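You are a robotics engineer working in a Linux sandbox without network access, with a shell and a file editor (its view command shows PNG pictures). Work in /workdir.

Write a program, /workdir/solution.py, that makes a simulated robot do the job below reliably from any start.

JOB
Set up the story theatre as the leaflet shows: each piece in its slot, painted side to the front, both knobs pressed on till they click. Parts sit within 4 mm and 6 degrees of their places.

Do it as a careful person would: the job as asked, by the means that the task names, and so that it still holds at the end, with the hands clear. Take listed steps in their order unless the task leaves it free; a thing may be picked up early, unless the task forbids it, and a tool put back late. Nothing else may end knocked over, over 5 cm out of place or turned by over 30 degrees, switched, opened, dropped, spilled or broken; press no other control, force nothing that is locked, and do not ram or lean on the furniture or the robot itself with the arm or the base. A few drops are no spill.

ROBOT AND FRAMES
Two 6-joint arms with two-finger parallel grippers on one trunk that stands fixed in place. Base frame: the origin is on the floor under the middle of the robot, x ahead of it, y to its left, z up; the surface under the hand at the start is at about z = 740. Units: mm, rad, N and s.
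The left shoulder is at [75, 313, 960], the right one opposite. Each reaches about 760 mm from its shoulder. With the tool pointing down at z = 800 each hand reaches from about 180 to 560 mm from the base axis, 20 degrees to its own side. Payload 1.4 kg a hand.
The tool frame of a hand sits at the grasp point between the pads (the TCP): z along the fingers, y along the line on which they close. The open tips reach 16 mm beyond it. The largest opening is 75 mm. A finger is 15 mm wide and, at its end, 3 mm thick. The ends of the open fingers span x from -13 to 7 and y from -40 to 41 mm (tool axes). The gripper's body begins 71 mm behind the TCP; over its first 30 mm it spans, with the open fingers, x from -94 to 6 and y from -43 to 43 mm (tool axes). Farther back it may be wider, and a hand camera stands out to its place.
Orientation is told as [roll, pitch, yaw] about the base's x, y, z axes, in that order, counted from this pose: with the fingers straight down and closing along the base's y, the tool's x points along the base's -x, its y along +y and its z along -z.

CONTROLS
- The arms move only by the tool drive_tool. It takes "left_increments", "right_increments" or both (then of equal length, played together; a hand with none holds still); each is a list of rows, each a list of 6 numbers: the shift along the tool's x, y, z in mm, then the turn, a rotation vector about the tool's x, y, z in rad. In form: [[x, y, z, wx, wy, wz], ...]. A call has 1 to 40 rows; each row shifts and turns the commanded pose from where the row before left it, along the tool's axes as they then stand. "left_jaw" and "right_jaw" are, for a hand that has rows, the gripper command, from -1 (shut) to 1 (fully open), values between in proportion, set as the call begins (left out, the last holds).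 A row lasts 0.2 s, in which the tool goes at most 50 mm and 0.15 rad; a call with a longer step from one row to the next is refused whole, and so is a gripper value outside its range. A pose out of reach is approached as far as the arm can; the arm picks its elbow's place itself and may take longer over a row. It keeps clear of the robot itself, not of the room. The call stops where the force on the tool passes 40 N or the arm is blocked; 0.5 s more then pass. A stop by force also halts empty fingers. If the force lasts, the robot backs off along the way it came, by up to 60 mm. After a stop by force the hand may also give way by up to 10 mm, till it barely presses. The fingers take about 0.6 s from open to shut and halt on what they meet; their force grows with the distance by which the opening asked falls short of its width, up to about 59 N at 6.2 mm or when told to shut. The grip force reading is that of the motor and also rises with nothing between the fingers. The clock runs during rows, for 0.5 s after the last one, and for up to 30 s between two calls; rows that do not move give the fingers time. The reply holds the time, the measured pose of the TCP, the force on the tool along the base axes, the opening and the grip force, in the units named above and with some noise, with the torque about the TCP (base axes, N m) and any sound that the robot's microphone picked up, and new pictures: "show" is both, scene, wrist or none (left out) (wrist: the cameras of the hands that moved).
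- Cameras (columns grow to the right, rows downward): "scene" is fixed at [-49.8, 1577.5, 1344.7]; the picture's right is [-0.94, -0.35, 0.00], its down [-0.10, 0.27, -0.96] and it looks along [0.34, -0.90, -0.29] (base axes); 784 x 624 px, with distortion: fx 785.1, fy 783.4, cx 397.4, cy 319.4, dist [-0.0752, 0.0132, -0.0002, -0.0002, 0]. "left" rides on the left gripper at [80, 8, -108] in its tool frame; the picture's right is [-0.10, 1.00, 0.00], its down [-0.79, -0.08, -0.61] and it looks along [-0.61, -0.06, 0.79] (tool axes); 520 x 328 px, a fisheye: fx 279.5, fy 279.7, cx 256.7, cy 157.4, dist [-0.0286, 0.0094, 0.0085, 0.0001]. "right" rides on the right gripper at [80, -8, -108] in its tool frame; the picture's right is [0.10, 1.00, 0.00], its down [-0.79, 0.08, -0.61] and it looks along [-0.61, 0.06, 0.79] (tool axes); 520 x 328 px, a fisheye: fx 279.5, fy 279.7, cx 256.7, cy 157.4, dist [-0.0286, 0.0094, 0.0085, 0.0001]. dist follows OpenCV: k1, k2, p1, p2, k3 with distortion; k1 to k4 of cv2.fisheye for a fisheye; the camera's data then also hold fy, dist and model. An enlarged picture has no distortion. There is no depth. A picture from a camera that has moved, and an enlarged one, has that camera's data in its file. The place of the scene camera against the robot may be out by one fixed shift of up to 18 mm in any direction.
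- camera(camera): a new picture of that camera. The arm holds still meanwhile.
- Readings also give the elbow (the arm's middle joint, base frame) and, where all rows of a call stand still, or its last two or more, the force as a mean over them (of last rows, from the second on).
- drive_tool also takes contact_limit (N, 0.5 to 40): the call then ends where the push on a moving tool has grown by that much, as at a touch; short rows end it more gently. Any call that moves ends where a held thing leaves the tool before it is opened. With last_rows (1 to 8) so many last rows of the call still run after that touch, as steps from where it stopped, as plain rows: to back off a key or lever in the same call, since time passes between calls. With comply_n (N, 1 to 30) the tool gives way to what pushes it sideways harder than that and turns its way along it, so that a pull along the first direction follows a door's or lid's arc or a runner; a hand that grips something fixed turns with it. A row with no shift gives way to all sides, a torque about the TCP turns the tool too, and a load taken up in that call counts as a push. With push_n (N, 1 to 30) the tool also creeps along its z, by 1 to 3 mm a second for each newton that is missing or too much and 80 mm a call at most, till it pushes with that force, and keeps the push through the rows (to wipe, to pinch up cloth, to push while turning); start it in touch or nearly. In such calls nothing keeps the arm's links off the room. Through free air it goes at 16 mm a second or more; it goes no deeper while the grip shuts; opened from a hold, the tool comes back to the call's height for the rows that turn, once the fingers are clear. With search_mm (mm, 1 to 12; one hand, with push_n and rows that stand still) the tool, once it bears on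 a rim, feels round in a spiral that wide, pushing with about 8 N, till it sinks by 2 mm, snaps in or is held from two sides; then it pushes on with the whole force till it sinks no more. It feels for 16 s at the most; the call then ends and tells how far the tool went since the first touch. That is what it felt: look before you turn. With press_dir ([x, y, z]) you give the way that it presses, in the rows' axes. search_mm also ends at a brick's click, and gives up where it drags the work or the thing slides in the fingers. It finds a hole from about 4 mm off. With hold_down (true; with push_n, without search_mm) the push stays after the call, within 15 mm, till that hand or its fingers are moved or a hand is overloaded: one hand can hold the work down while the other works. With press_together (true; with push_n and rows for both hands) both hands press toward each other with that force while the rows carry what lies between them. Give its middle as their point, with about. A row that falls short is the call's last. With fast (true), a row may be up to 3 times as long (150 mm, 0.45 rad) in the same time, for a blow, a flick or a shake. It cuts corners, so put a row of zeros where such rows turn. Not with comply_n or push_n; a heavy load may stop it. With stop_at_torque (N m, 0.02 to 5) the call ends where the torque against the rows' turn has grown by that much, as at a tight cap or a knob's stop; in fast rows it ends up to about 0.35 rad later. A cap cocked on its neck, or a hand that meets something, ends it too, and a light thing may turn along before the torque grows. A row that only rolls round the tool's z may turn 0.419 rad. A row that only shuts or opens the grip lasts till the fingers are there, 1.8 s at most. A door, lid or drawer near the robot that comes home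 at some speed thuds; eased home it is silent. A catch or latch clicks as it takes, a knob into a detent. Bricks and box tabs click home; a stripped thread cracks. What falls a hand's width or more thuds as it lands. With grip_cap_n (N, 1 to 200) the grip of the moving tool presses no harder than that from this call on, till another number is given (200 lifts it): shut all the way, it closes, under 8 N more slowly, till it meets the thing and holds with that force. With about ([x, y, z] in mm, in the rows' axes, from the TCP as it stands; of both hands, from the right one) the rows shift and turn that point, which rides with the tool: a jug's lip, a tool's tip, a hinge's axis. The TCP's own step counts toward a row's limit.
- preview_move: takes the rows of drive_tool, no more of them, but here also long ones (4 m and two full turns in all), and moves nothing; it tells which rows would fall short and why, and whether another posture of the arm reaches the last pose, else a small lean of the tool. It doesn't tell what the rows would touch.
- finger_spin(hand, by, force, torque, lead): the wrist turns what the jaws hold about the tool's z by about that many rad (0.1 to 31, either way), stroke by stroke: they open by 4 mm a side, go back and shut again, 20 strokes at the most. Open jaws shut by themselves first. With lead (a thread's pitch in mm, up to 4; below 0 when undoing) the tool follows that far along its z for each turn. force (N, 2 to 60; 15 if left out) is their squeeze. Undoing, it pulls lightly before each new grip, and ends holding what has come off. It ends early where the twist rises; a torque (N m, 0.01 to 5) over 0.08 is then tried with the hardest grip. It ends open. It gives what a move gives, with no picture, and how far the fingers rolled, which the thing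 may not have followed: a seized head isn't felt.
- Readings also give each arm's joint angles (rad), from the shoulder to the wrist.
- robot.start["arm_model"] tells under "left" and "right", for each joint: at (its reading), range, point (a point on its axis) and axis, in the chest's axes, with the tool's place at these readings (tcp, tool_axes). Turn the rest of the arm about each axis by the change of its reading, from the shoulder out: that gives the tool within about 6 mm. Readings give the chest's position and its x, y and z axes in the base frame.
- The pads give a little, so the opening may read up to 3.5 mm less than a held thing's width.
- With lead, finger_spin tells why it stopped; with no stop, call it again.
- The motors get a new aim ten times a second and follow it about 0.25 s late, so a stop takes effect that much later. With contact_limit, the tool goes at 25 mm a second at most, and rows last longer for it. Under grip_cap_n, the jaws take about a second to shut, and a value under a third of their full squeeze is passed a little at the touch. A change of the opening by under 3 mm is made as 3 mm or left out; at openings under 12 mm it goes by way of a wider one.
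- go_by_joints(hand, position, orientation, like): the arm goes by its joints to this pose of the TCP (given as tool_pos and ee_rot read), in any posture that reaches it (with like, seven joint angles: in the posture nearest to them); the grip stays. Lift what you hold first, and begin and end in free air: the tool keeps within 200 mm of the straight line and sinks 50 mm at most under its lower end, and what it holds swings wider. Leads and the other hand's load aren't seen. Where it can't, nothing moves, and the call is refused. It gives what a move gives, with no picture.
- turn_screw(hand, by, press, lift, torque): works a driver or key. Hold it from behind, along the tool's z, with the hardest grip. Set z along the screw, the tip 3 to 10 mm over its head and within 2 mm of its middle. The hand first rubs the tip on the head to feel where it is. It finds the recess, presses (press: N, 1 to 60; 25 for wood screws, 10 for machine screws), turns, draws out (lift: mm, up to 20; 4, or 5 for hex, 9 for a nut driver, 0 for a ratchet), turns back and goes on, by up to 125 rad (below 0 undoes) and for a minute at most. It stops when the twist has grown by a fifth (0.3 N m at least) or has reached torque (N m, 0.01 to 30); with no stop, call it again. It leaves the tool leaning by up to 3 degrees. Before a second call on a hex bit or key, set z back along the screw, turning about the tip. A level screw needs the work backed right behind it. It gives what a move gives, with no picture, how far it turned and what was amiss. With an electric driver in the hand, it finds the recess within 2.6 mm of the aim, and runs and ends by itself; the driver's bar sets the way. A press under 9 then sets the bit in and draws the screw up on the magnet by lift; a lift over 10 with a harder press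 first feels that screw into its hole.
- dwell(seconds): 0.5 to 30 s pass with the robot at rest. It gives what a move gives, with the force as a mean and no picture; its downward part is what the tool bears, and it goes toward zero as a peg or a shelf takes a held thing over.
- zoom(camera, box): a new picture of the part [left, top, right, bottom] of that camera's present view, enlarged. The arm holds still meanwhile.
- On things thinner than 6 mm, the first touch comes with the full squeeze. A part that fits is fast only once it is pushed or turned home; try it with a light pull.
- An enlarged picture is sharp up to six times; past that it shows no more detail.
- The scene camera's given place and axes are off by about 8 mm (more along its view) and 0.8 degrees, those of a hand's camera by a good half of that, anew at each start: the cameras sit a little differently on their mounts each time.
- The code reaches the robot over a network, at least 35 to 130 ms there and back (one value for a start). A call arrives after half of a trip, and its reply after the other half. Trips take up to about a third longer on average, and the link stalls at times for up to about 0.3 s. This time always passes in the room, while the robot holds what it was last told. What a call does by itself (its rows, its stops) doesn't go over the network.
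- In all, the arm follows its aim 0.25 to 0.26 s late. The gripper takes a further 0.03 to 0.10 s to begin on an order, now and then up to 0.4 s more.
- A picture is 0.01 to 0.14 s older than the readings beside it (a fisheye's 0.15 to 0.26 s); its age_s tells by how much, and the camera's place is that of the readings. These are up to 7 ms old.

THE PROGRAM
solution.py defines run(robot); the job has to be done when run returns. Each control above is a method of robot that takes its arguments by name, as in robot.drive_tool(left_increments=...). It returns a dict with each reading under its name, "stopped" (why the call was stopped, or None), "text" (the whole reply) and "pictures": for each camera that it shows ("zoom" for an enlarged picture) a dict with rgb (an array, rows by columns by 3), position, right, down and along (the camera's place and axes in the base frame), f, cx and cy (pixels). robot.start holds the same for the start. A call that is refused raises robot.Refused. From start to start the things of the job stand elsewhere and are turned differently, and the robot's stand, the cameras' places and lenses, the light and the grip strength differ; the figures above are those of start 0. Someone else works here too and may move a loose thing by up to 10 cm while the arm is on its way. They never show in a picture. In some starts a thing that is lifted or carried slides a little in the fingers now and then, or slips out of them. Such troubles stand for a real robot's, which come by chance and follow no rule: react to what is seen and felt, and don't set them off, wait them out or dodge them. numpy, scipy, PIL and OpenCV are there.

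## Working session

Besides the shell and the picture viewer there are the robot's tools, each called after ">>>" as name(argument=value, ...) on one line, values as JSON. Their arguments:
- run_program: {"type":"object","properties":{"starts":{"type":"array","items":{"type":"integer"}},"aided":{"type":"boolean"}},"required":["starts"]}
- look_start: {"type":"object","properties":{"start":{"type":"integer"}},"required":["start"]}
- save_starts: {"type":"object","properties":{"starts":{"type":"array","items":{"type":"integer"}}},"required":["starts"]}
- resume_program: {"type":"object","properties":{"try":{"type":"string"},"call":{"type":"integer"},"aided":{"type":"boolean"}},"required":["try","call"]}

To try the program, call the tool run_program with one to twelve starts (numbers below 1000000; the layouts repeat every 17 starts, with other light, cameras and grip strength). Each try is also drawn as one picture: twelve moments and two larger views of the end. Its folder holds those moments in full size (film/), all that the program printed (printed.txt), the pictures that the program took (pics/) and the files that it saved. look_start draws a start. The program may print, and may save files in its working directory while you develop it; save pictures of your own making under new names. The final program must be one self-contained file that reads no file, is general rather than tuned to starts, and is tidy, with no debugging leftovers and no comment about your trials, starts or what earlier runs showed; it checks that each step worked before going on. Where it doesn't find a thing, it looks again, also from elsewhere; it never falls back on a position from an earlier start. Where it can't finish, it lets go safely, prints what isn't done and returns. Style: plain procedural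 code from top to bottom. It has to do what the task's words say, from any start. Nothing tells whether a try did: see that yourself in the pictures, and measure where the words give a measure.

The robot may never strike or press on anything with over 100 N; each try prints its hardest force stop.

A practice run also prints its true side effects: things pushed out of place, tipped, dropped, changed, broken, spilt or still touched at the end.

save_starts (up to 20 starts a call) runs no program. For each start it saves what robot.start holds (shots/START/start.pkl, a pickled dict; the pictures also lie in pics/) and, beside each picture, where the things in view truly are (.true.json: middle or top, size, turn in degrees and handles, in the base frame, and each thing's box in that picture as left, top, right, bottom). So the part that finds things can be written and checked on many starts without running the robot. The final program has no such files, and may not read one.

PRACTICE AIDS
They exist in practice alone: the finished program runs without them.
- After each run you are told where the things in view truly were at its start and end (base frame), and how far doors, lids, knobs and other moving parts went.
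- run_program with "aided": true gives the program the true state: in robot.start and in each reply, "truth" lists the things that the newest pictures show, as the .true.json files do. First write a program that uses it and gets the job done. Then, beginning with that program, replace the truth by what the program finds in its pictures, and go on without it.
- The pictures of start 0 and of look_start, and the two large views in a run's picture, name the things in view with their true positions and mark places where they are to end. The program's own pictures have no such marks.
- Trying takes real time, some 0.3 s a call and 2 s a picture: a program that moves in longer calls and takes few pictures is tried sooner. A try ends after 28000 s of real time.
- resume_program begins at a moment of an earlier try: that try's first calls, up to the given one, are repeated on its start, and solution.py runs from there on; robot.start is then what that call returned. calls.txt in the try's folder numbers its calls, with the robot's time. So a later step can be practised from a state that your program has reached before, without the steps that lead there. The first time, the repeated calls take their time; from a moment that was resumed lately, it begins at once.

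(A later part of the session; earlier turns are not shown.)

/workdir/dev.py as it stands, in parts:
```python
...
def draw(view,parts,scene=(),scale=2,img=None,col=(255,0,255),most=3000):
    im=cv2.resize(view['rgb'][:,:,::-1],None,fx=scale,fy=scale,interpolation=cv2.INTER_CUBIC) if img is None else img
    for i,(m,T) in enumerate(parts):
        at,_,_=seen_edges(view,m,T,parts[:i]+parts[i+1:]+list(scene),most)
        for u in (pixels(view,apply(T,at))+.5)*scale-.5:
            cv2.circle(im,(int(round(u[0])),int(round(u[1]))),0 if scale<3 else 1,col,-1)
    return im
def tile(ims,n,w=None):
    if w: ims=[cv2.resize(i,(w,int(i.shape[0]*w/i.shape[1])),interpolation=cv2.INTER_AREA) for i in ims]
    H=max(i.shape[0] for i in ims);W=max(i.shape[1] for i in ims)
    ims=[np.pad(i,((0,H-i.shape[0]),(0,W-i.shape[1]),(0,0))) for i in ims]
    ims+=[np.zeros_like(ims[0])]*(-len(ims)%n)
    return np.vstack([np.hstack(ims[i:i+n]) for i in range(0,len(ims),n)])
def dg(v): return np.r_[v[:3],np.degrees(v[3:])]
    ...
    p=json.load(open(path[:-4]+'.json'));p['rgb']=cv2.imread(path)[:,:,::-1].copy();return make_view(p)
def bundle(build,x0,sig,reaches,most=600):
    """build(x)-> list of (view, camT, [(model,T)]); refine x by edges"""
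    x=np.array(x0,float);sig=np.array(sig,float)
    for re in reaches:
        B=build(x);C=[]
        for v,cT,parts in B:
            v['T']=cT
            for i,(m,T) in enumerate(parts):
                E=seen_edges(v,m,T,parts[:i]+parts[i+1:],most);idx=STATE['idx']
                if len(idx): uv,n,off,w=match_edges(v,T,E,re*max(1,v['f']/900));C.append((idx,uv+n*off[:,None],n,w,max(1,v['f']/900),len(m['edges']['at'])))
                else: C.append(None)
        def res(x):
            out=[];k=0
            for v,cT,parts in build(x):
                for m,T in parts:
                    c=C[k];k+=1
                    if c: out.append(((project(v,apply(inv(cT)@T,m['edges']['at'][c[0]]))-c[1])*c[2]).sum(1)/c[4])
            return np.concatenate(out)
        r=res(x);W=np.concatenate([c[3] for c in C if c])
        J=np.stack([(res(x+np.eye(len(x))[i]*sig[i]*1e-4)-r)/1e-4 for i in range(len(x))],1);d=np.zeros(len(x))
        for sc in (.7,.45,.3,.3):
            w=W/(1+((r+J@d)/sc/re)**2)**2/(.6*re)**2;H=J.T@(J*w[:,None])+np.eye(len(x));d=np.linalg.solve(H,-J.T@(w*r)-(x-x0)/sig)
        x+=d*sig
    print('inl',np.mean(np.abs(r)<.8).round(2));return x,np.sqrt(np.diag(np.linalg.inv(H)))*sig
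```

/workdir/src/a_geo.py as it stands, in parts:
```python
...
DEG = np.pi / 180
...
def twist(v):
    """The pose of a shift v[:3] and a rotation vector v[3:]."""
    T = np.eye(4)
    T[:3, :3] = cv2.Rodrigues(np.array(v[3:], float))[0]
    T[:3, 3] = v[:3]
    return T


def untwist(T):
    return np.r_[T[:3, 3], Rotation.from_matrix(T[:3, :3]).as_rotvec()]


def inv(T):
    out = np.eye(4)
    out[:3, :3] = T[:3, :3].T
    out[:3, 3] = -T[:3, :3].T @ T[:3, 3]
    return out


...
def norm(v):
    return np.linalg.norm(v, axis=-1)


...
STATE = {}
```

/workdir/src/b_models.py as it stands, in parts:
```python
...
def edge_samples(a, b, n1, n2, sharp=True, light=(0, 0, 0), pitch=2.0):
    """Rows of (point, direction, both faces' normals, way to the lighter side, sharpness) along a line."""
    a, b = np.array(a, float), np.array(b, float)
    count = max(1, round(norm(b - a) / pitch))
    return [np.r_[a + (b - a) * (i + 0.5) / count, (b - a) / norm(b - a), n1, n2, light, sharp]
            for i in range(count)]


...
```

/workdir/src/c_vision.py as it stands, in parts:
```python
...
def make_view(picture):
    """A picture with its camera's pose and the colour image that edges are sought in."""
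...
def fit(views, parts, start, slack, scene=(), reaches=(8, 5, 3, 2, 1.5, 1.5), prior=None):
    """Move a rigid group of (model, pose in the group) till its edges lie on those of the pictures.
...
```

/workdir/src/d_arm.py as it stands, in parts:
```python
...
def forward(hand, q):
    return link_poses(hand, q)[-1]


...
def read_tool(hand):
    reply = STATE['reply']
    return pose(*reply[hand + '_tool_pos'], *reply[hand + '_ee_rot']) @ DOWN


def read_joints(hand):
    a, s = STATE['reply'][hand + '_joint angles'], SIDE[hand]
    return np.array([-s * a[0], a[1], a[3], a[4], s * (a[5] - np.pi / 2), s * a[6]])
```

```bash
cd /workdir && python lay.py; ls shots/0 shots/0/pics; cat shots/0/pics/*scene*.true.json | head -80; ls runs/006_start9 runs/006_start9/pics | head -80
```

```text
0 stage (587,11,-81) back (589,326,-98) arch (389,-20,-118) pil (594,-327,-93) (590,-407,-93) knob (467,-246,58) (450,-399,-93)
1 stage (358,-138,0) back (466,228,-84) arch (361,-342,-10) pil (418,-427,-100) (404,-506,-100) knob (280,-404,-100) (256,-443,-52)
2 stage (533,52,-84) back (580,434,-73) arch (284,-197,88) pil (563,-261,-91) (562,-341,-91) knob (423,-260,-91) (416,-317,25)
3 stage (318,9,-173) back (474,366,-100) arch (347,-188,0) pil (417,-264,-90) (416,-344,-90) knob (277,-262,-90) (276,-342,-90)
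4 stage (466,-43,-161) back (631,296,-74) arch (447,-199,180) pil (577,-358,-89) (579,-438,-89) knob (438,-361,-89) (439,-441,-89)
5 stage (466,6,136) back (546,336,-88) arch (460,-268,6) pil (537,-335,-84) (545,-415,-84) knob (382,-318,130) (389,-375,-37)
6 stage (375,-52,32) back (577,261,-93) arch (376,-324,18) pil (465,-374,-72) (490,-450,-72) knob (332,-417,-72) (357,-493,-72)
7 stage (409,51,171) back (532,403,-76) arch (450,-167,6) pil (527,-234,-84) (535,-314,-84) knob (387,-248,-84) (387,-288,126)
8 stage (570,-38,179) back (605,243,-97) arch (388,-40,91) pil (550,-324,-89) (551,-404,-89) knob (410,-325,-89) (425,-410,40)
9 stage (531,152,179) back (552,453,-87) arch (311,96,-93) pil (544,-222,-80) (558,-301,-80) knob (401,-212,-44) (421,-326,-80)
10 stage (380,89,34) back (515,420,-105) arch (411,-134,0) pil (481,-209,-90) (481,-289,-90) knob (333,-178,28) (341,-289,-90)
11 stage (546,81,-8) back (635,364,-84) arch (550,-130,-14) pil (599,-220,-104) (580,-297,-104) knob (464,-186,-104) (444,-264,-104)
12 stage (480,-55,98) back (630,279,-84) arch (532,-301,5) pil (608,-370,-85) (614,-449,-85) knob (468,-381,-85) (472,-437,-108)
13 stage (373,-110,36) back (508,230,-95) arch (384,-376,-6) pil (446,-457,-96) (439,-537,-96) knob (302,-329,176) (299,-523,-96)
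14 stage (425,-5,-26) back (573,276,-100) arch (483,-235,-9) pil (541,-320,-99) (529,-399,-99) knob (402,-299,-99) (375,-361,140)
15 stage (540,50,89) back (589,391,-93) arch (503,-218,-3) pil (569,-297,-93) (564,-377,-93) knob (429,-289,-93) (438,-380,-104)
16 stage (356,142,90) back (560,466,-81) arch (484,-140,8) pil (563,-205,-82) (573,-284,-82) knob (424,-224,-82) (435,-303,-82)
pillar0 [-4.6 69.9] [0.6 0.4]
pillar1 [75.3 69.7] [0.5 0.3]
toy sheep [ -76.7 -115.3] [0.6 0.4]
toy duck [   1.5 -115.4] [0.7 0.2]
toy hare [  76.2 -115. ] [0.6 0.4]
apple tree [-85.  -45.3] [0.4 0.3]
meadow gate [  0.  -45.2] [0.5 0.2]
toy barn [ 85.1 -45. ] [0.4 0.8]
meadow backdrop [ -0.  114.9] [0.5 0.3]
left stage curtain [-50.   34.8] [0.5 0.3]
right stage curtain [50. 35.] [0.2 0.5]
left [[60.0, 300.0, -40.9], [80.0, 300.0, 0.0], [80.0, 300.0, 0.0], [80.0, 300.0, 264.0], [325.0, 299.9, 324.0], [364.4, 300.0, 250.0], [325.0, 300.0, 214.7]] [[0.0, 0.0, -1.0], [0.0, 1.0, 0.0], [0.0, 0.0, 0.0], [0.0, 1.0, -0.0], [0.0, 1.0, -0.0], [1.0, -0.0, 0.0], [-0.0, -0.0, 1.0]] [281.  300.   83.7] [[-1.0, -0.0, -0.0], [-0.0, 1.0, 0.0], [0.0, 0.0, -1.0]]
right [[60.0, -300.0, -40.9], [80.0, -299.9, 0.0], [80.0, -299.9, 0.0], [80.0, -300.0, 264.0], [325.0, -300.0, 324.0], [364.4, -300.0, 250.0], [325.0, -300.0, 214.7]] [[0.0, 0.0, 1.0], [0.0, 1.0, 0.0], [0.0, 0.0, 0.0], [0.0, 1.0, 0.0], [0.0, 1.0, 0.0], [-1.0, -0.0, -0.0], [0.0, -0.0, -1.0]] [ 281.  -300.    83.7] [[-1.0, -0.0, 0.0], [-0.0, 1.0, -0.0], [0.0, -0.0, -1.0]]
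left [[60.0, 300.0, -40.9], [80.0, 300.0, 0.0], [80.0, 300.0, 0.0], [80.0, 300.0, 264.0], [325.0, 300.0, 324.0], [364.5, 300.0, 250.0], [325.0, 300.0, 214.7]] [[0.0, 0.0, -1.0], [-0.0, 1.0, 0.0], [0.0, 0.0, 0.0], [-0.0, 1.0, 0.0], [-0.0, 1.0, 0.0], [1.0, 0.0, -0.0], [0.0, -0.0, 1.0]] [281.  300.   83.7] [[-1.0, 0.0, 0.0], [-0.0, 1.0, 0.0], [-0.0, 0.0, -1.0]]
right [[60.0, -300.0, -40.9], [80.0, -300.0, -0.0], [80.0, -300.0, -0.0], [80.0, -300.0, 264.0], [325.0, -300.0, 324.0], [364.5, -300.0, 250.0], [325.0, -300.0, 214.7]] [[0.0, 0.0, 1.0], [-0.0, 1.0, 0.0], [0.0, 0.0, 0.0], [-0.0, 1.0, 0.0], [-0.0, 1.0, 0.0], [-1.0, -0.0, 0.0], [-0.0, -0.0, -1.0]] [ 281.  -300.    83.7] [[-1.0, -0.0, 0.0], [-0.0, 1.0, -0.0], [-0.0, -0.0, -1.0]]
shots/0:
pics
start.pkl

shots/0/pics:
000_left.json
000_left.png
000_left.true.json
000_right.json
000_right.png
000_right.true.json
000_scene.json
000_scene.png
000_scene.true.json
{"time_s": 0.0, "things": [{"name": "theatre stage", "centre": [587.0, 11.0, 751.0], "size": [280.0, 156.0, 22.0], "yaw": -81.0, "tilt": 0, "foot_top_z": [740.0, 762.0], "box": [348, 324, 424, 376]}, {"name": "toy sheep", "centre": [372.0, 432.0, 767.0], "size": [38.0, 8.0, 46.0], "yaw": -98.0, "tilt": 0, "foot_top_z": [744.0, 789.0], "box": [397, 417, 412, 439]}, {"name": "toy duck", "centre": [361.0, 355.0, 766.0], "size": [37.0, 8.0, 44.0], "yaw": -98.0, "tilt": 0, "foot_top_z": [744.0, 788.0], "box": [418, 401, 431, 423]}, {"name": "toy hare", "centre": [351.0, 281.0, 773.0], "size": [36.0, 8.0, 59.0], "yaw": -98.0, "tilt": 0, "foot_top_z": [744.0, 803.0], "box": [436, 382, 448, 408]}, {"name": "apple tree", "centre": [442.0, 431.0, 797.0], "size": [56.0, 8.0, 107.0], "yaw": -98.0, "tilt": 0, "foot_top_z": [744.0, 851.0], "box": [356, 378, 376, 434]}, {"name": "meadow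 gate", "centre": [431.0, 347.0, 774.0], "size": [44.0, 8.0, 60.0], "yaw": -98.0, "tilt": 0, "foot_top_z": [744.0, 804.0], "box": [382, 383, 398, 416]}, {"name": "toy barn", "centre": [420.0, 263.0, 788.0], "size": [56.0, 8.0, 88.0], "yaw": -98.0, "tilt": 0, "foot_top_z": [744.0, 832.0], "box": [402, 359, 420, 401]}, {"name": "meadow backdrop", "centre": [589.0, 326.0, 812.0], "size": [220.0, 8.0, 137.0], "yaw": -98.0, "tilt": 0, "foot_top_z": [744.0, 881.0], "box": [279, 321, 350, 418]}, {"name": "left stage curtain", "centre": [517.0, 386.0, 810.0], "size": [38.0, 8.0, 132.0], "yaw": -98.0, "tilt": 0, "foot_top_z": [744.0, 876.0], "box": [330, 349, 345, 418]}, {"name": "right stage curtain", "centre": [503.0, 287.0, 810.0], "size": [38.0, 8.0, 132.0], "yaw": -98.0, "tilt": 0, "foot_top_z": [744.0, 876.0], "box": [359, 334, 373, 379]}, {"name": "stage arch", "centre": [389.0, -20.0, 760.0], "size": [270.0, 22.0, 40.0], "yaw": -118.0, "tilt": 0, "foot_top_z": [740.0, 780.0], "box": [419, 337, 510, 374]}, {"name": "stage pillar", "centre": [594.0, -327.0, 829.0], "size": [22.0, 22.0, 162.0], "yaw": -93.0, "tilt": 0, "foot_top_z": [748.0, 910.0], "box": [419, 279, 430, 307]}, {"name": "stage pillar", "centre": [590.0, -407.0, 829.0], "size": [22.0, 22.0, 162.0], "yaw": -93.0, "tilt": 0, "foot_top_z": [748.0, 910.0], "box": [430, 281, 437, 288]}, {"name": "round knob", "centre": [467.0, -246.0, 757.0], "size": [21.0, 20.0, 22.0], "yaw": 58.0, "tilt": 0, "foot_top_z": [746.0, 768.0]}, {"name": "round knob", "centre": [450.0, -399.0, 757.0], "size": [21.0, 20.0, 22.0], "yaw": -93.0, "tilt": 0, "foot_top_z": [746.0, 768.0]}, {"name": "theatre tray", "centre": [524.0, -328.0, 750.0], "size": [270.0, 310.0, 20.0], "yaw": -93.0, "tilt": 0, "foot_top_z": [740.0, 760.0], "box": [375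, 297, 520, 336]}]}runs/006_start9:
calls.txt
data.pkl
film
film.png
pics
printed.txt
solution.py

runs/006_start9/pics:
000_left.json
000_left.png
000_right.json
000_right.png
000_scene.json
000_scene.png
005_scene.json
005_scene.png
006_zoom.json
006_zoom.png
007_zoom.json
007_zoom.png
009_left.json
009_left.png
010_zoom.json
010_zoom.png
015_scene.json
015_scene.png
016_zoom.json
016_zoom.png
017_zoom.json
017_zoom.png
019_left.json
019_left.png
020_zoom.json
020_zoom.png
025_scene.json
025_scene.png
026_zoom.json
026_zoom.png
027_zoom.json
027_zoom.png
029_left.json
029_left.png
030_zoom.json
030_zoom.png
036_scene.json
036_scene.png
037_zoom.json
037_zoom.png
038_zoom.json
038_zoom.png
040_left.json
040_left.png
041_zoom.json
041_zoom.png
049_left.json
049_left.png
054_left.json
054_left.png
055_zoom.json
055_zoom.png
056_zoom.json
056_zoom.png
057_zoom.json
057_zoom.png
061_left.json
061_left.png
062_zoom.json
062_zoom.png
063_zoom.json
063_zoom.png
064_zoom.json
064_zoom.png
069_left.json
069_left.png
070_zoom.json
070_zoom.png
071_zoom.json
071_zoom.png
```

View /workdir/start0/pics/000_scene.png

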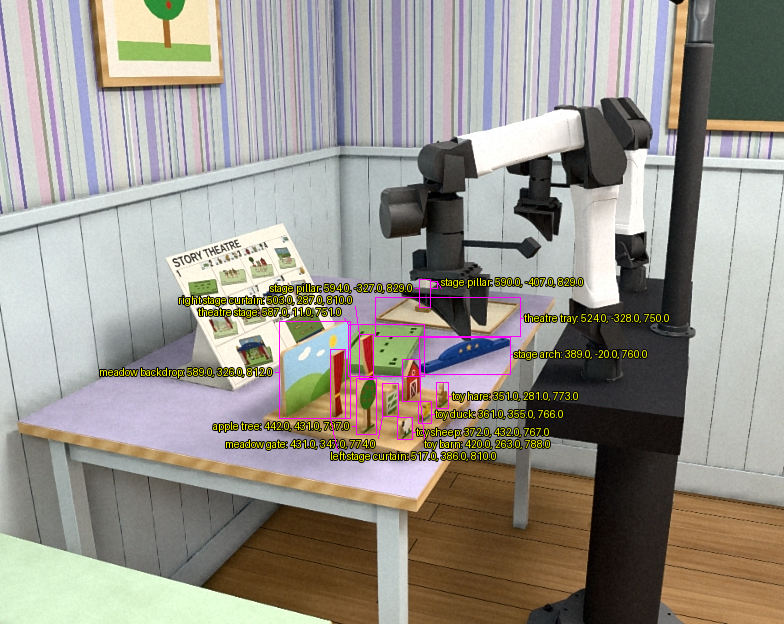

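```bash
cd /workdir && cat > m1.py <<'E'
exec(open('dev.py').read())
ims=[]
for s in range(0,17,2):
    for c in('left','right'): ims.append(cv2.imread(f'shots/{s}/pics/000_{c}.png'))
cv2.imwrite('v/a.png',tile(ims,4,400))
st,LOG=pickle.load(open('runs/006_start9/data.pkl','rb'))
for i,(t,c,r,p) in enumerate(LOG): print(i,t,c,p['rgb'].shape,round(p['f']),r['left_finger_gap'],end=' | ')
print({k:(v if k!='rgb' else 0) for k,v in st['pictures']['left'].items()})
cv2.imwrite('v/b.png',tile([l[3]['rgb'][:,:,::-1] for l in LOG if l[1]!='scene' and l[3]['rgb'].shape[0]<400],3))
E
python m1.py
```

```text
0 grip scene (624, 784, 3) 642 75.0 | 1 grip scene (630, 784, 3) 986 75.0 | 2 grip scene (630, 784, 3) 2346 75.0 | 3 grip left (328, 520, 3) 280 75.0 | 4 grip left (520, 520, 3) 549 75.0 | 5 grip scene (624, 784, 3) 642 75.0 | 6 grip scene (630, 784, 3) 985 75.0 | 7 grip scene (630, 784, 3) 2345 75.0 | 8 grip left (328, 520, 3) 280 75.0 | 9 grip left (520, 520, 3) 548 75.0 | 10 grip scene (624, 784, 3) 642 0.0 | 11 grip scene (630, 784, 3) 985 0.0 | 12 grip scene (630, 784, 3) 2345 0.0 | 13 grip left (328, 520, 3) 280 0.0 | 14 grip left (520, 520, 3) 549 0.0 | 15 grip scene (624, 784, 3) 642 0.0 | 16 grip scene (630, 784, 3) 985 0.0 | 17 grip scene (630, 784, 3) 2346 0.0 | 18 grip left (328, 520, 3) 280 0.0 | 19 grip left (520, 520, 3) 549 0.0 | 20 board left (328, 520, 3) 280 75.0 | 21 board left (328, 520, 3) 280 75.0 | 22 board left (520, 520, 3) 851 75.0 | 23 board left (520, 520, 3) 943 75.0 | 24 board left (520, 520, 3) 713 75.0 | 25 board left (328, 520, 3) 280 75.0 | 26 board left (520, 520, 3) 898 75.0 | 27 board left (520, 520, 3) 950 75.0 | 28 board left (520, 520, 3) 812 75.0 | 29 board left (328, 520, 3) 280 75.0 | 30 board left (520, 520, 3) 922 75.0 | 31 board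 left (520, 520, 3) 978 75.0 | 32 board left (520, 520, 3) 554 75.0 | 33 board scene (624, 784, 3) 642 75.0 | 34 board scene (630, 784, 3) 2659 75.0 | 35 board scene (630, 784, 3) 2648 75.0 | 36 board scene (630, 784, 3) 2626 75.0 | 37 board scene (630, 784, 3) 2666 75.0 | 38 board scene (630, 784, 3) 2645 75.0 | 39 board scene (630, 784, 3) 2629 75.0 | 40 board scene (630, 784, 3) 2636 75.0 | 41 board scene (630, 784, 3) 2660 75.0 | 42 tray right (328, 520, 3) 280 75.0 | 43 tray right (328, 520, 3) 280 75.0 | 44 tray right (520, 520, 3) 1066 75.0 | 45 tray right (520, 520, 3) 1236 75.0 | 46 tray right (328, 520, 3) 280 75.0 | 47 tray right (520, 520, 3) 1251 75.0 | 48 tray right (328, 520, 3) 280 75.0 | 49 tray right (520, 520, 3) 1259 75.0 | {'position': array([ 106.8,  532.7, 1104.2]), 'right': array([0.09, 1.  , 0.01]), 'down': array([ 0.79, -0.07,  0.61]), 'along': array([ 0.61, -0.05, -0.79]), 'f': 279.5, 'cx': 256.7, 'cy': 157.4, 'fy': 279.7, 'dist': array([-0.03,  0.01,  0.01,  0.  ]), 'model': 'fisheye', 'age_s': 0.193, 'rgb': 0}
```

View /workdir/v/a.png

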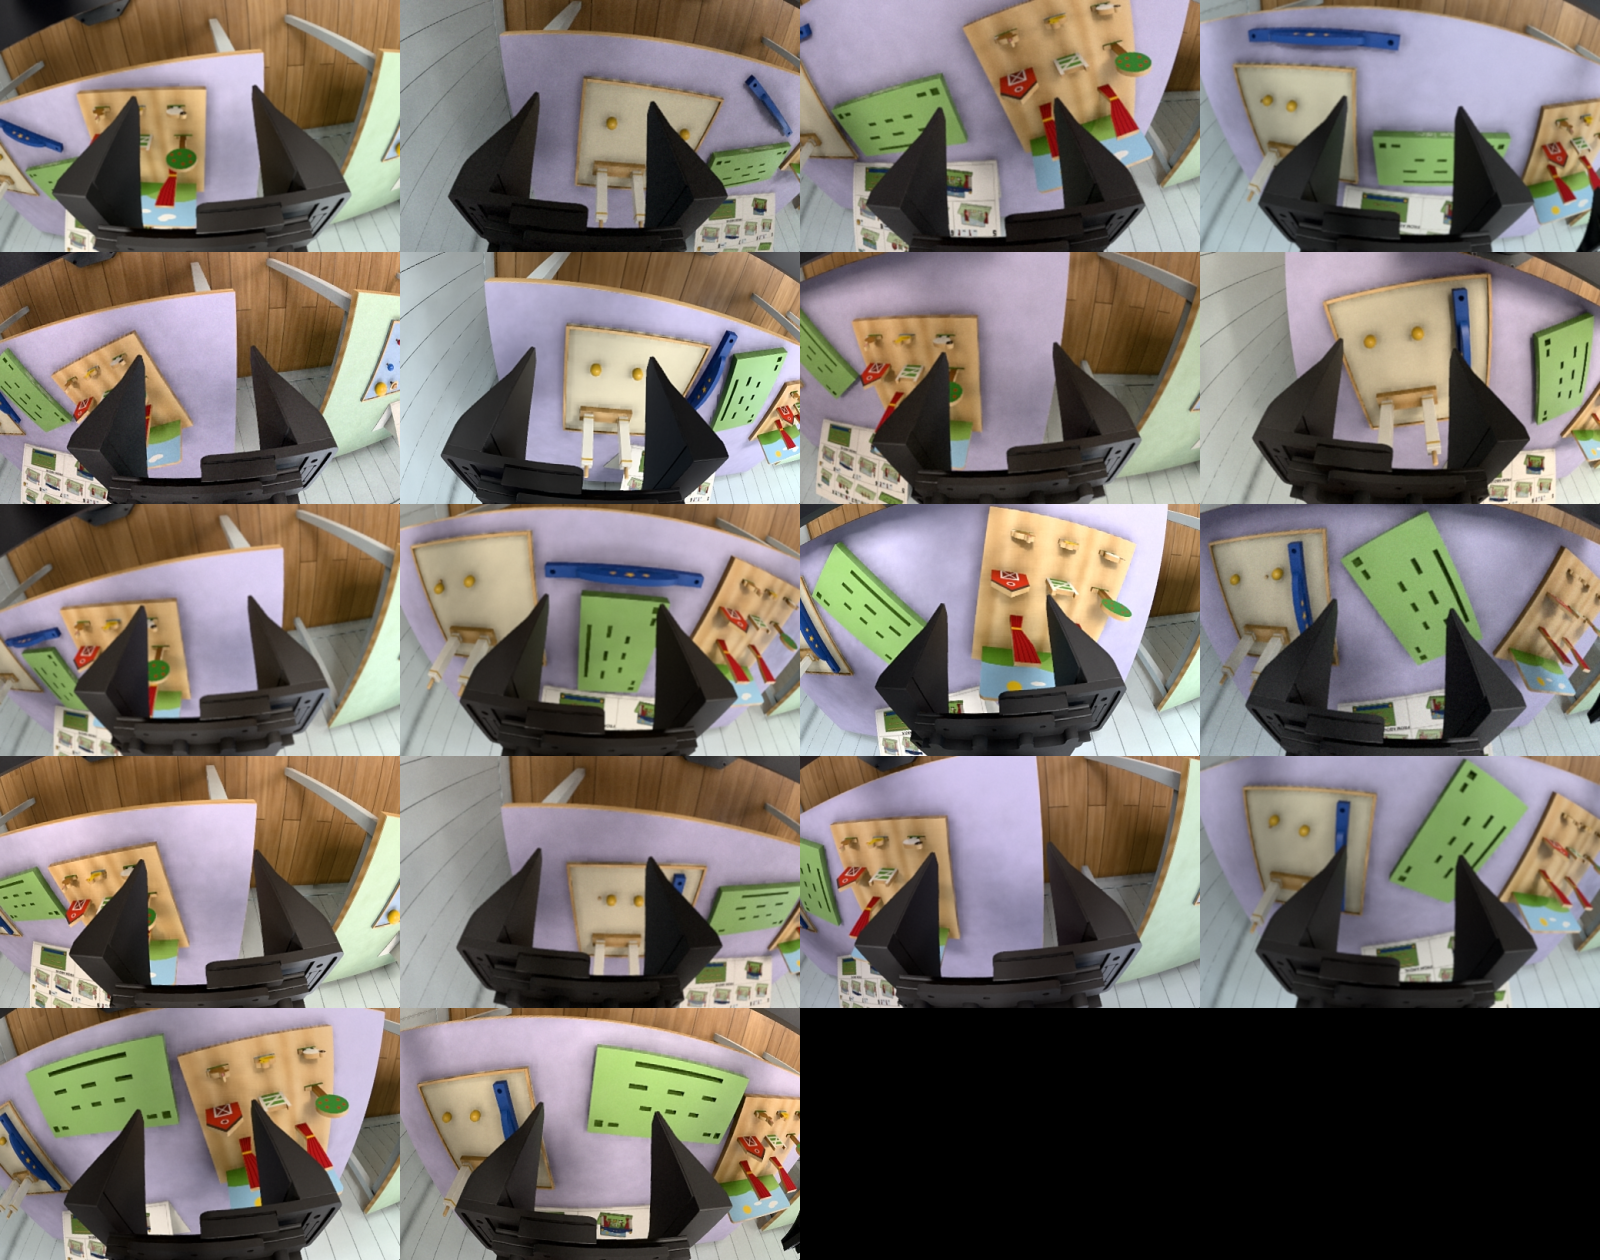

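View /workdir/v/b.png

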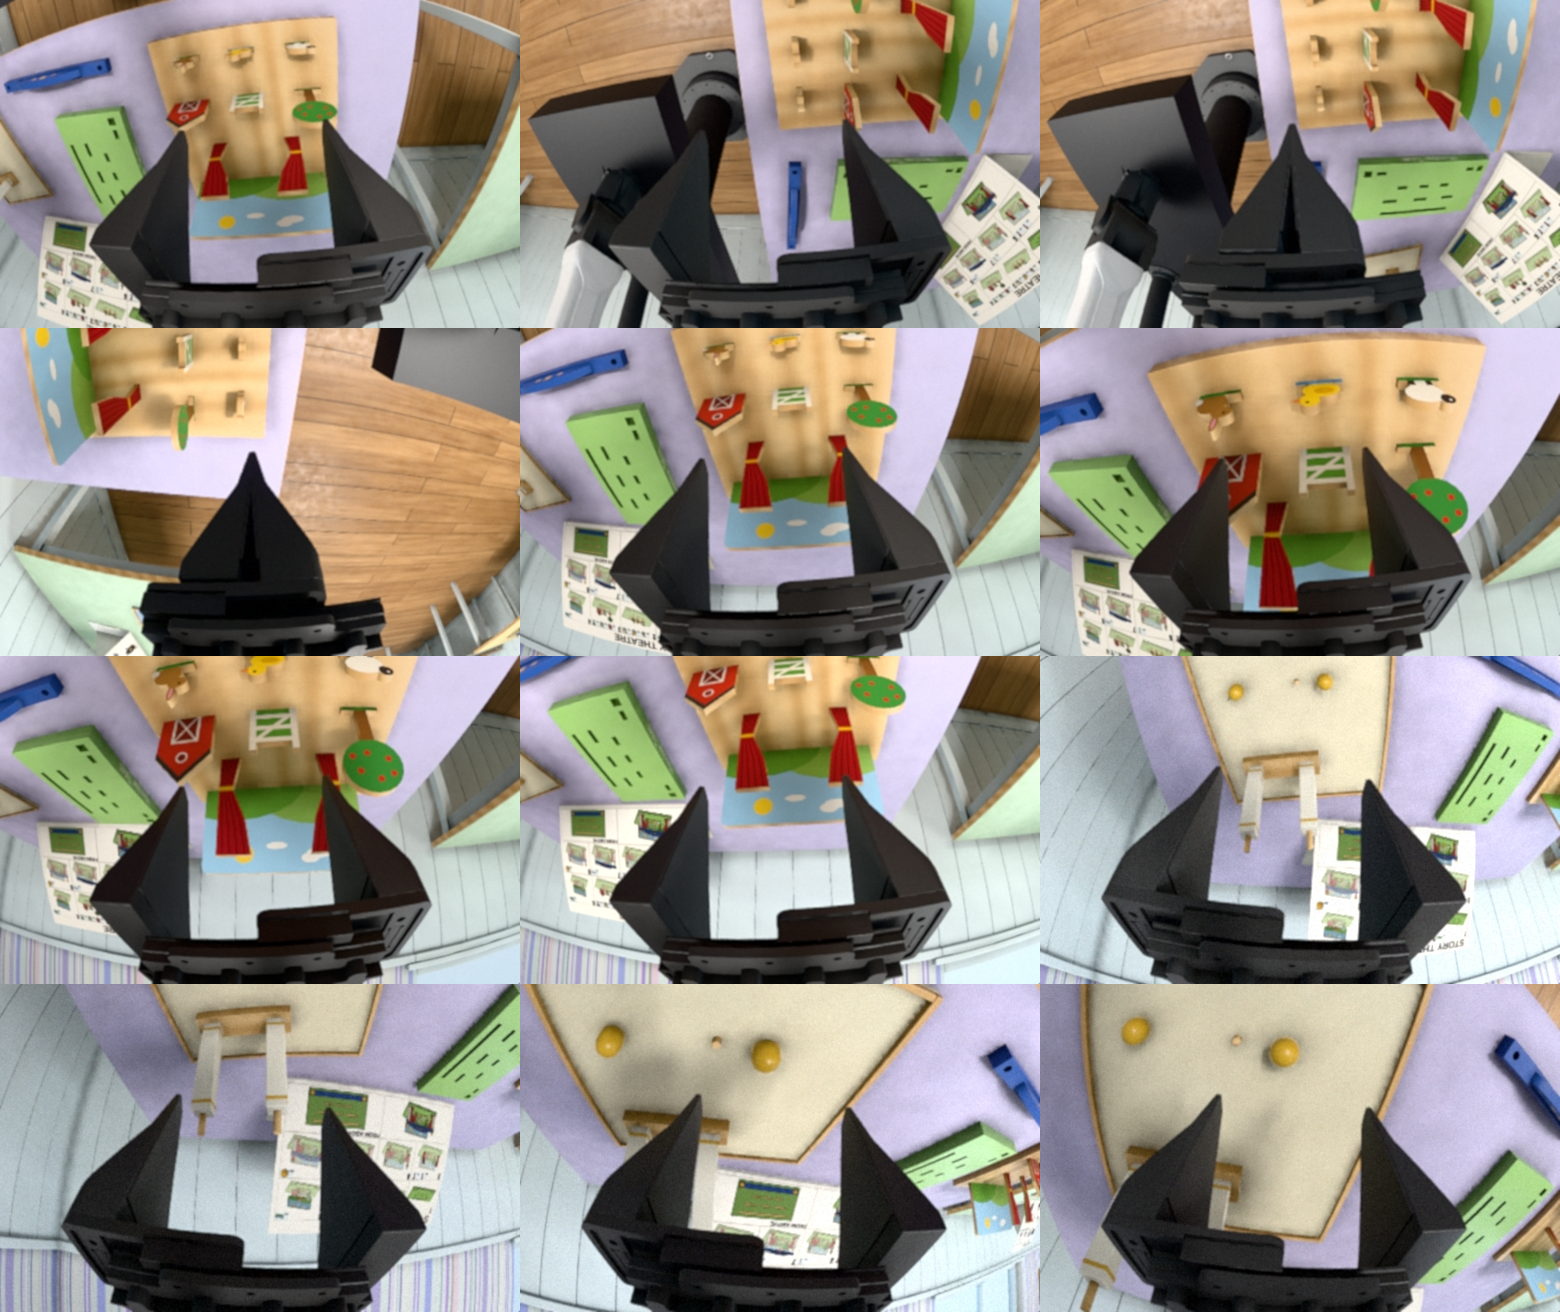

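```bash
cd /workdir && cat > m2.py <<'E'
exec(open('dev.py').read())
st,LOG=pickle.load(open('runs/006_start9/data.pkl','rb'))
g=lambda im:(255*(im/255.)**.5).astype(np.uint8)
cv2.imwrite('v/b.png',tile([g(LOG[i][3]['rgb'][:,:,::-1]) for i in (4,9,14)],3))
for i in (3,42):
    t,c,r,p=LOG[i];STATE['reply']=r;v=make_view(p);print(c,(inv(read_tool(c))@v['T']).round(4).tolist())
for s in (0,5):
  st=pickle.load(open(f'shots/{s}/start.pkl','rb'));STATE['reply']=st
  for c in('left','right'):
    v=make_view(st['pictures'][c]);print(s,c,(inv(read_tool(c))@v['T']).round(4).tolist()[:3],v['f'],v['cx'],v['cy'],v['dist'], dg(untwist(inv(read_tool(c))@forward(c,read_joints(c)))))
E
python m2.py
```

```text
left [[-0.0975, -0.7874, -0.6086, 79.6645], [0.9952, -0.0771, -0.0597, 8.9364], [0.0, -0.6116, 0.7912, -107.2563], [0.0, 0.0, 0.0, 1.0]]
right [[0.0988, -0.7869, -0.6091, 78.6945], [0.9951, 0.0784, 0.0602, -8.6839], [0.0003, -0.6121, 0.7908, -107.5614], [0.0, 0.0, 0.0, 1.0]]
0 left [[-0.0971, -0.7869, -0.6094, 79.649], [0.9953, -0.0766, -0.0596, 8.8363], [0.0002, -0.6123, 0.7906, -107.3355]] 279.5 256.7 157.4 [-0.03  0.01  0.01  0.  ] [ 0.03  0.04  0.   -0.04  0.04 -0.  ]
0 right [[0.0983, -0.7867, -0.6094, 78.7285], [0.9952, 0.0786, 0.059, -8.4349], [0.0014, -0.6123, 0.7906, -107.5222]] 279.5 256.7 157.4 [-0.03  0.01  0.01  0.  ] [-0.34  0.25 -0.32  0.04 -0.   -0.  ]
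5 left [[-0.0988, -0.7866, -0.6095, 79.7207], [0.9951, -0.0787, -0.0598, 8.9932], [-0.0009, -0.6124, 0.7906, -107.317]] 279.5 256.7 157.4 [-0.03  0.01  0.01  0.  ] [ 0.14  0.32  0.37 -0.06  0.1   0.  ]
5 right [[0.0959, -0.7867, -0.6098, 79.1085], [0.9954, 0.0756, 0.0589, -8.3579], [-0.0002, -0.6126, 0.7904, -107.2889]] 279.5 256.7 157.4 [-0.03  0.01  0.01  0.  ] [ 0.16 -0.01  0.3   0.04  0.08  0.06]
```

View /workdir/v/b.png

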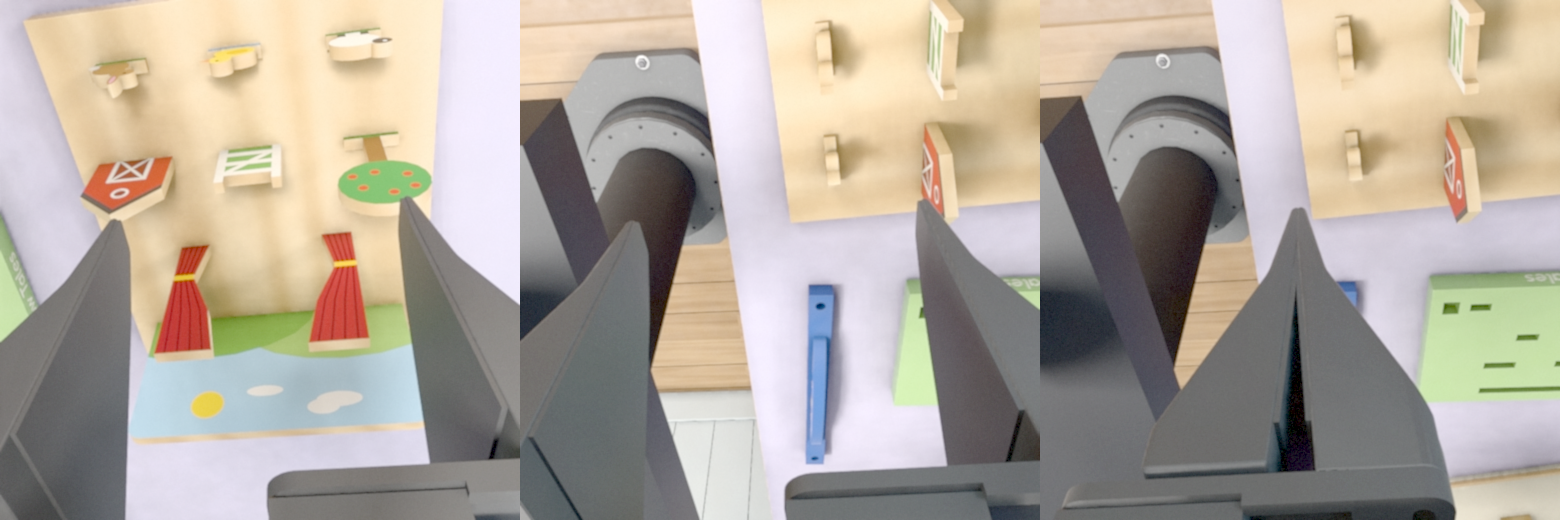

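```bash
cd /workdir && cat > m3.py <<'E'
exec(open('dev.py').read())
st,LOG=pickle.load(open('runs/006_start9/data.pkl','rb'))
print({k:repr(v) for k,v in LOG[3][2].items() if 'left' in k}); print(repr(LOG[3][3]['position'].tolist()),LOG[3][3]['right'].tolist())
def finger_model(t0=2,t1=4.5,t2=7,t3=14,t4=21,xb=-7,zb=16,xf=-49,yf=1.5,yb=0,g=37.5):
    rows=[]
    for s in(1,-1):
        outer=[(6.5,t4,-50),(6.5,t3,-30),(6.5,t2,-9),(6.5,t1,4),(6.5,t0,16),(6.5,0,16),(xb,yb,zb),(xf,yf,-27)]
        pts=[np.array((x,s*(g+y),z),float) for x,y,z in outer]
        for k,(a,b) in enumerate(zip(pts,pts[1:])):
            n=[8,8,8,8,2,8,20][k]
            rows+=edge_samples(a,b,(.6,0,-.8),(.6,0,-.8),pitch=norm(b-a)/n)
    rows=np.array(rows)
    return dict(solids=[],edges=dict(at=rows[:, :3], along=rows[:, 3:6], n1=rows[:, 6:9], n2=rows[:, 9:12],light=rows[:, 12:15], sharp=rows[:, 15] > 0))
V=[]
for s in range(17):
  st=pickle.load(open(f'shots/{s}/start.pkl','rb'));STATE['reply']=st
  for c in('left','right'):
    v=make_view(st['pictures'][c]);v['T']=inv(read_tool(c))@v['T'];v['T0']=v['T'].copy();V.append(v)
for i in(4,9):
    t,c,r,p=LOG[i];STATE['reply']=r;v=make_view(p);v['T']=inv(read_tool(c))@v['T'];v['T0']=v['T'].copy();V.append(v)
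M=finger_model()
for v in V:
    # dark silhouettes only
    dark=(v['rgb'].max(2)<85).astype(np.float32)
    t=v['tone'];v['tone']=cv2.GaussianBlur(np.repeat(np.clip(v['rgb'].max(2)[...,None],60,130),3,2).astype(np.float32)/160,(0,0),.6)
    G,sh,c,sp=fit([v],[(M,np.eye(4))],np.eye(4),[4,4,4,.008,.008,.008],reaches=(14,12,10,8,6,5,4,3,3))
    v['T']=inv(G)@v['T'];v['tone']=t
names='t0 t1 t2 t3 t4 xb zb xf yf yb'.split()
x0=np.r_[2,4.5,7,14,21,-7,16,-49,1.5,0,np.zeros(6*len(V))];sig=np.r_[1,2,2,3,3,1,.5,3,2,.3,np.tile([3,3,3,.007,.007,.007],len(V))]
init=np.concatenate([untwist(inv(v['T0'])@v['T']) for v in V])
x=x0.copy();x[10:]=init
def build(x):
    m=finger_model(*x[:10]);return [(v,v['T0']@twist(x[10+6*i:16+6*i]),[(m,np.eye(4))]) for i,v in enumerate(V)]
import inspect
src=inspect.getsource(bundle) if 0 else open('dev.py').read().split('def bundle')[1]
exec('def bundle'+src.replace('x=np.array(x0,float);','x=X.copy();'));X=x
x,sd=bundle(build,x0,sig,(3,2,2,1.5,1.5))
print(dict(zip(names,x[:10].round(2))),sd[:10]);E=x[10:].reshape(-1,6);E[:,3:]/=DEG
print(E[0:34:2].mean(0),E[1:34:2].mean(0),E.std(0));print(E[[18,34,35]]);print(sd[10:16])
B=build(x)
cv2.imwrite('v/b.png',tile([draw(B[i][0],B[i][2],scale=3)[300:820,400:1140] for i in (0,1,7,12)]+[draw(B[34][0],B[34][2],scale=3)[520:1040,k:k+740] for k in(0,820)],2))
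E
time python m3.py
```

```text
{'left_tool_pos': '[300.0, 470.9, 1010.9]', 'left_ee_rot': '[0.005, -0.005, 0.0]', 'left_ft_force': '[-3.4, -0.8, 0.4]', 'left_mean force': '[-1.97, -1.23, 0.16]', 'left_moment': '[0.06, 0.03, -0.05]', 'left_finger_gap': '75.0', 'left_grasp_force': '0.2', 'left_joint angles': '[-0.541, 0.229, 0.0, 1.447, 1.459, 1.574, -0.541]', 'left_elbow': '[128.8, 340.8, 1216.8]'}
[219.8, 479.3, 1117.8] [0.0975, 0.9953, 0.0054]
inl 0.96
{'t0': np.float64(2.93), 't1': np.float64(5.16), 't2': np.float64(7.27), 't3': np.float64(15.7), 't4': np.float64(24.11), 'xb': np.float64(-7.22), 'zb': np.float64(15.75), 'xf': np.float64(-43.72), 'yf': np.float64(1.85), 'yb': np.float64(0.07)} [0.09 0.08 0.09 0.11 0.13 0.35 0.37 0.77 0.18 0.12]
[-0.45 -0.03  0.17  0.08  0.08  0.06] [ 0.33 -1.91  1.83 -0.02  0.05  0.1 ] [2.02 2.83 4.33 0.19 0.14 0.25]
[[ 0.89  0.57 -3.6   0.04  0.13 -0.2 ]
 [ 0.61  0.31 -4.29 -0.04  0.06 -0.4 ]
 [ 1.43 -0.16 -4.64 -0.16 -0.07 -0.39]]
[0.77 0.4  0.33 0.   0.01 0.  ]
real	0m9.093s
user	0m9.327s
sys	0m0.389s
```

View /workdir/v/b.png

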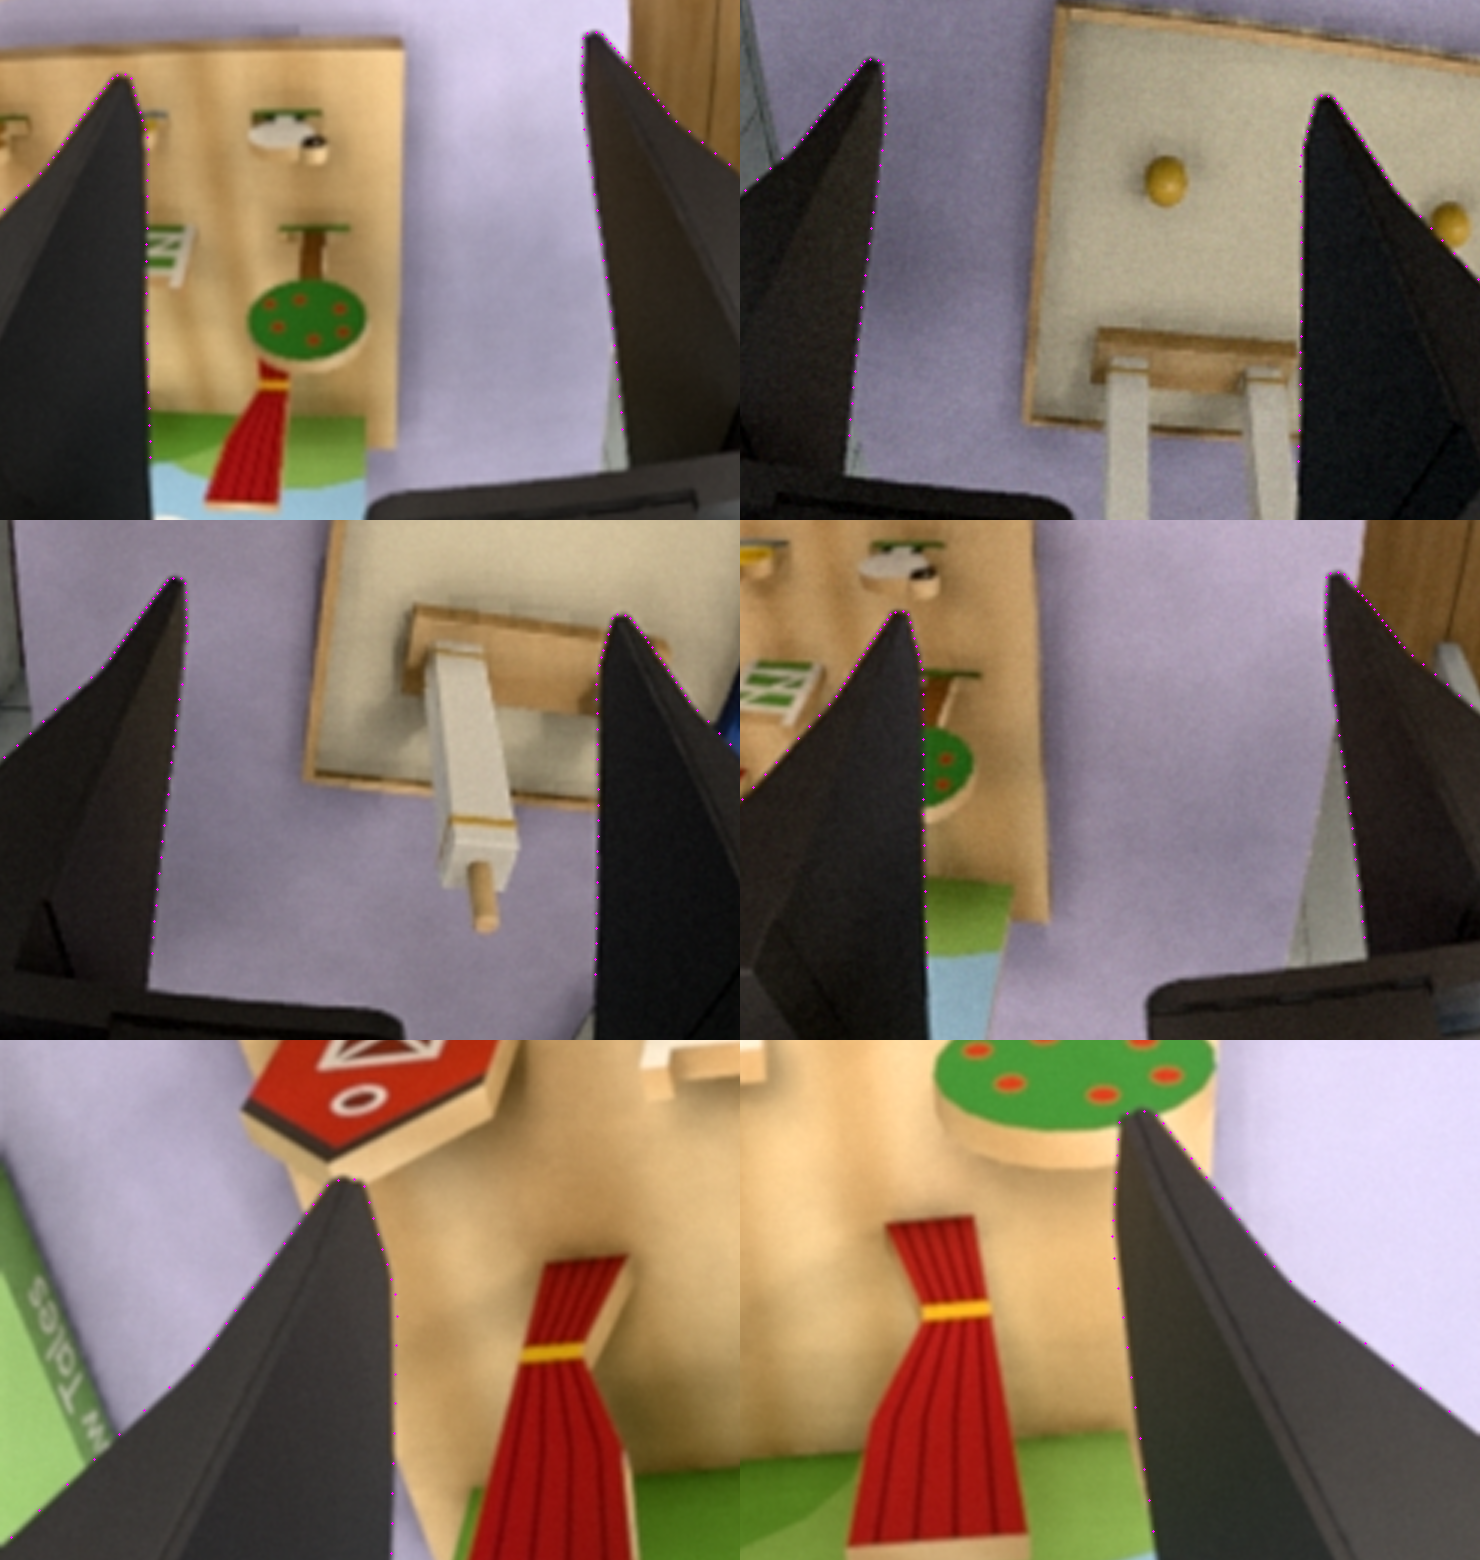

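```bash
cd /workdir
cat > m4.py <<'E'
exec(open('dev.py').read())
A=[];tabs=[]
for s in range(17):
  for c in('left','right'):
    im=cv2.GaussianBlur(cv2.imread(f'shots/{s}/pics/000_{c}.png')[:,:,::-1].astype(np.float32),(0,0),1)+8
    ch=np.log(im[...,::2]/im[...,1:2])
    m=(ch[...,1]>.1)&(ch[...,0]>-.08)&(ch[...,1]<.45)&(im[...,1]>90)
    t=np.median(ch[m],0);tabs.append(np.r_[t,np.median(im[m][:,1]),m.mean()])
    k=im.max(2)>75
    A.append(np.c_[(ch-t)[k],.3*np.log(im[...,1][k]/tabs[-1][2])][::7])
print(np.array(tabs).T.round(2))
A=np.concatenate(A).astype(np.float32)
import matplotlib
E
python m4.py 2>&1 | tail -12; cat >> m4.py <<'E'
E
sed -i 's/^import matplotlib//' m4.py; cat >> m4.py <<'E'
H=np.zeros((900,900,3),np.float32);N=np.zeros((900,900))
u=np.clip((A[:,0]*300+400).astype(int),0,899);v=np.clip((500-A[:,1]*300).astype(int),0,899)
col=np.c_[np.exp(A[:,1]+.22),np.ones(len(A)),np.exp(A[:,0]+.03)];col=col/col.max(1,keepdims=True)*255
np.add.at(N,(v,u),1);H[v,u]=col
H*=np.clip(np.log1p(N)/4+.15,0,1)[...,None]
H=H.astype(np.uint8)
for k in np.arange(-1,1.6,.25):
    cv2.line(H,(int(400+k*300),0),(int(400+k*300),899),(50,50,50));cv2.putText(H,str(k),(int(400+k*300),12),0,.4,(255,255,255))
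    cv2.line(H,(0,int(500+k*300)),(899,int(500+k*300)),(50,50,50));cv2.putText(H,str(-k),(0,int(500+k*300)),0,.4,(255,255,255))
cv2.imwrite('v/a.png',H)
E
python m4.py >/dev/null
```

```text
[[  0.05   0.05   0.08   0.04   0.06   0.01   0.04   0.07   0.07   0.03   0.     0.05   0.08   0.08   0.01   0.04   0.06   0.06   0.05   0.04   0.03   0.03   0.07   0.04   0.07   0.08   0.06   0.04
    0.05   0.03   0.04   0.07   0.06   0.09]
 [  0.12   0.14   0.13   0.14   0.14   0.15   0.13   0.11   0.15   0.16   0.16   0.14   0.12   0.11   0.15   0.16   0.14   0.12   0.13   0.15   0.16   0.16   0.12   0.14   0.12   0.13   0.14   0.13
    0.18   0.15   0.14   0.12   0.13   0.11]
 [175.78 137.69 140.46 175.52 166.2  179.37 179.51 138.8  181.28 178.02 180.98 169.22 153.58 131.44 180.75 156.04 175.97 168.73 179.09 203.85 176.24 141.01 182.19 169.99 186.85 155.59 158.26 170.53
  166.47 155.19 174.49 185.02 161.92 172.19]
 [  0.15   0.23   0.23   0.2    0.27   0.33   0.24   0.17   0.18   0.2    0.27   0.3    0.27   0.06   0.24   0.38   0.18   0.22   0.14   0.33   0.23   0.28   0.25   0.27   0.17   0.19   0.23   0.27
    0.27   0.28   0.15   0.23   0.23   0.13]]
Traceback (most recent call last):
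  File "/workdir/m4.py", line 13, in <module>
    import matplotlib
ModuleNotFoundError: No module named 'matplotlib'
```

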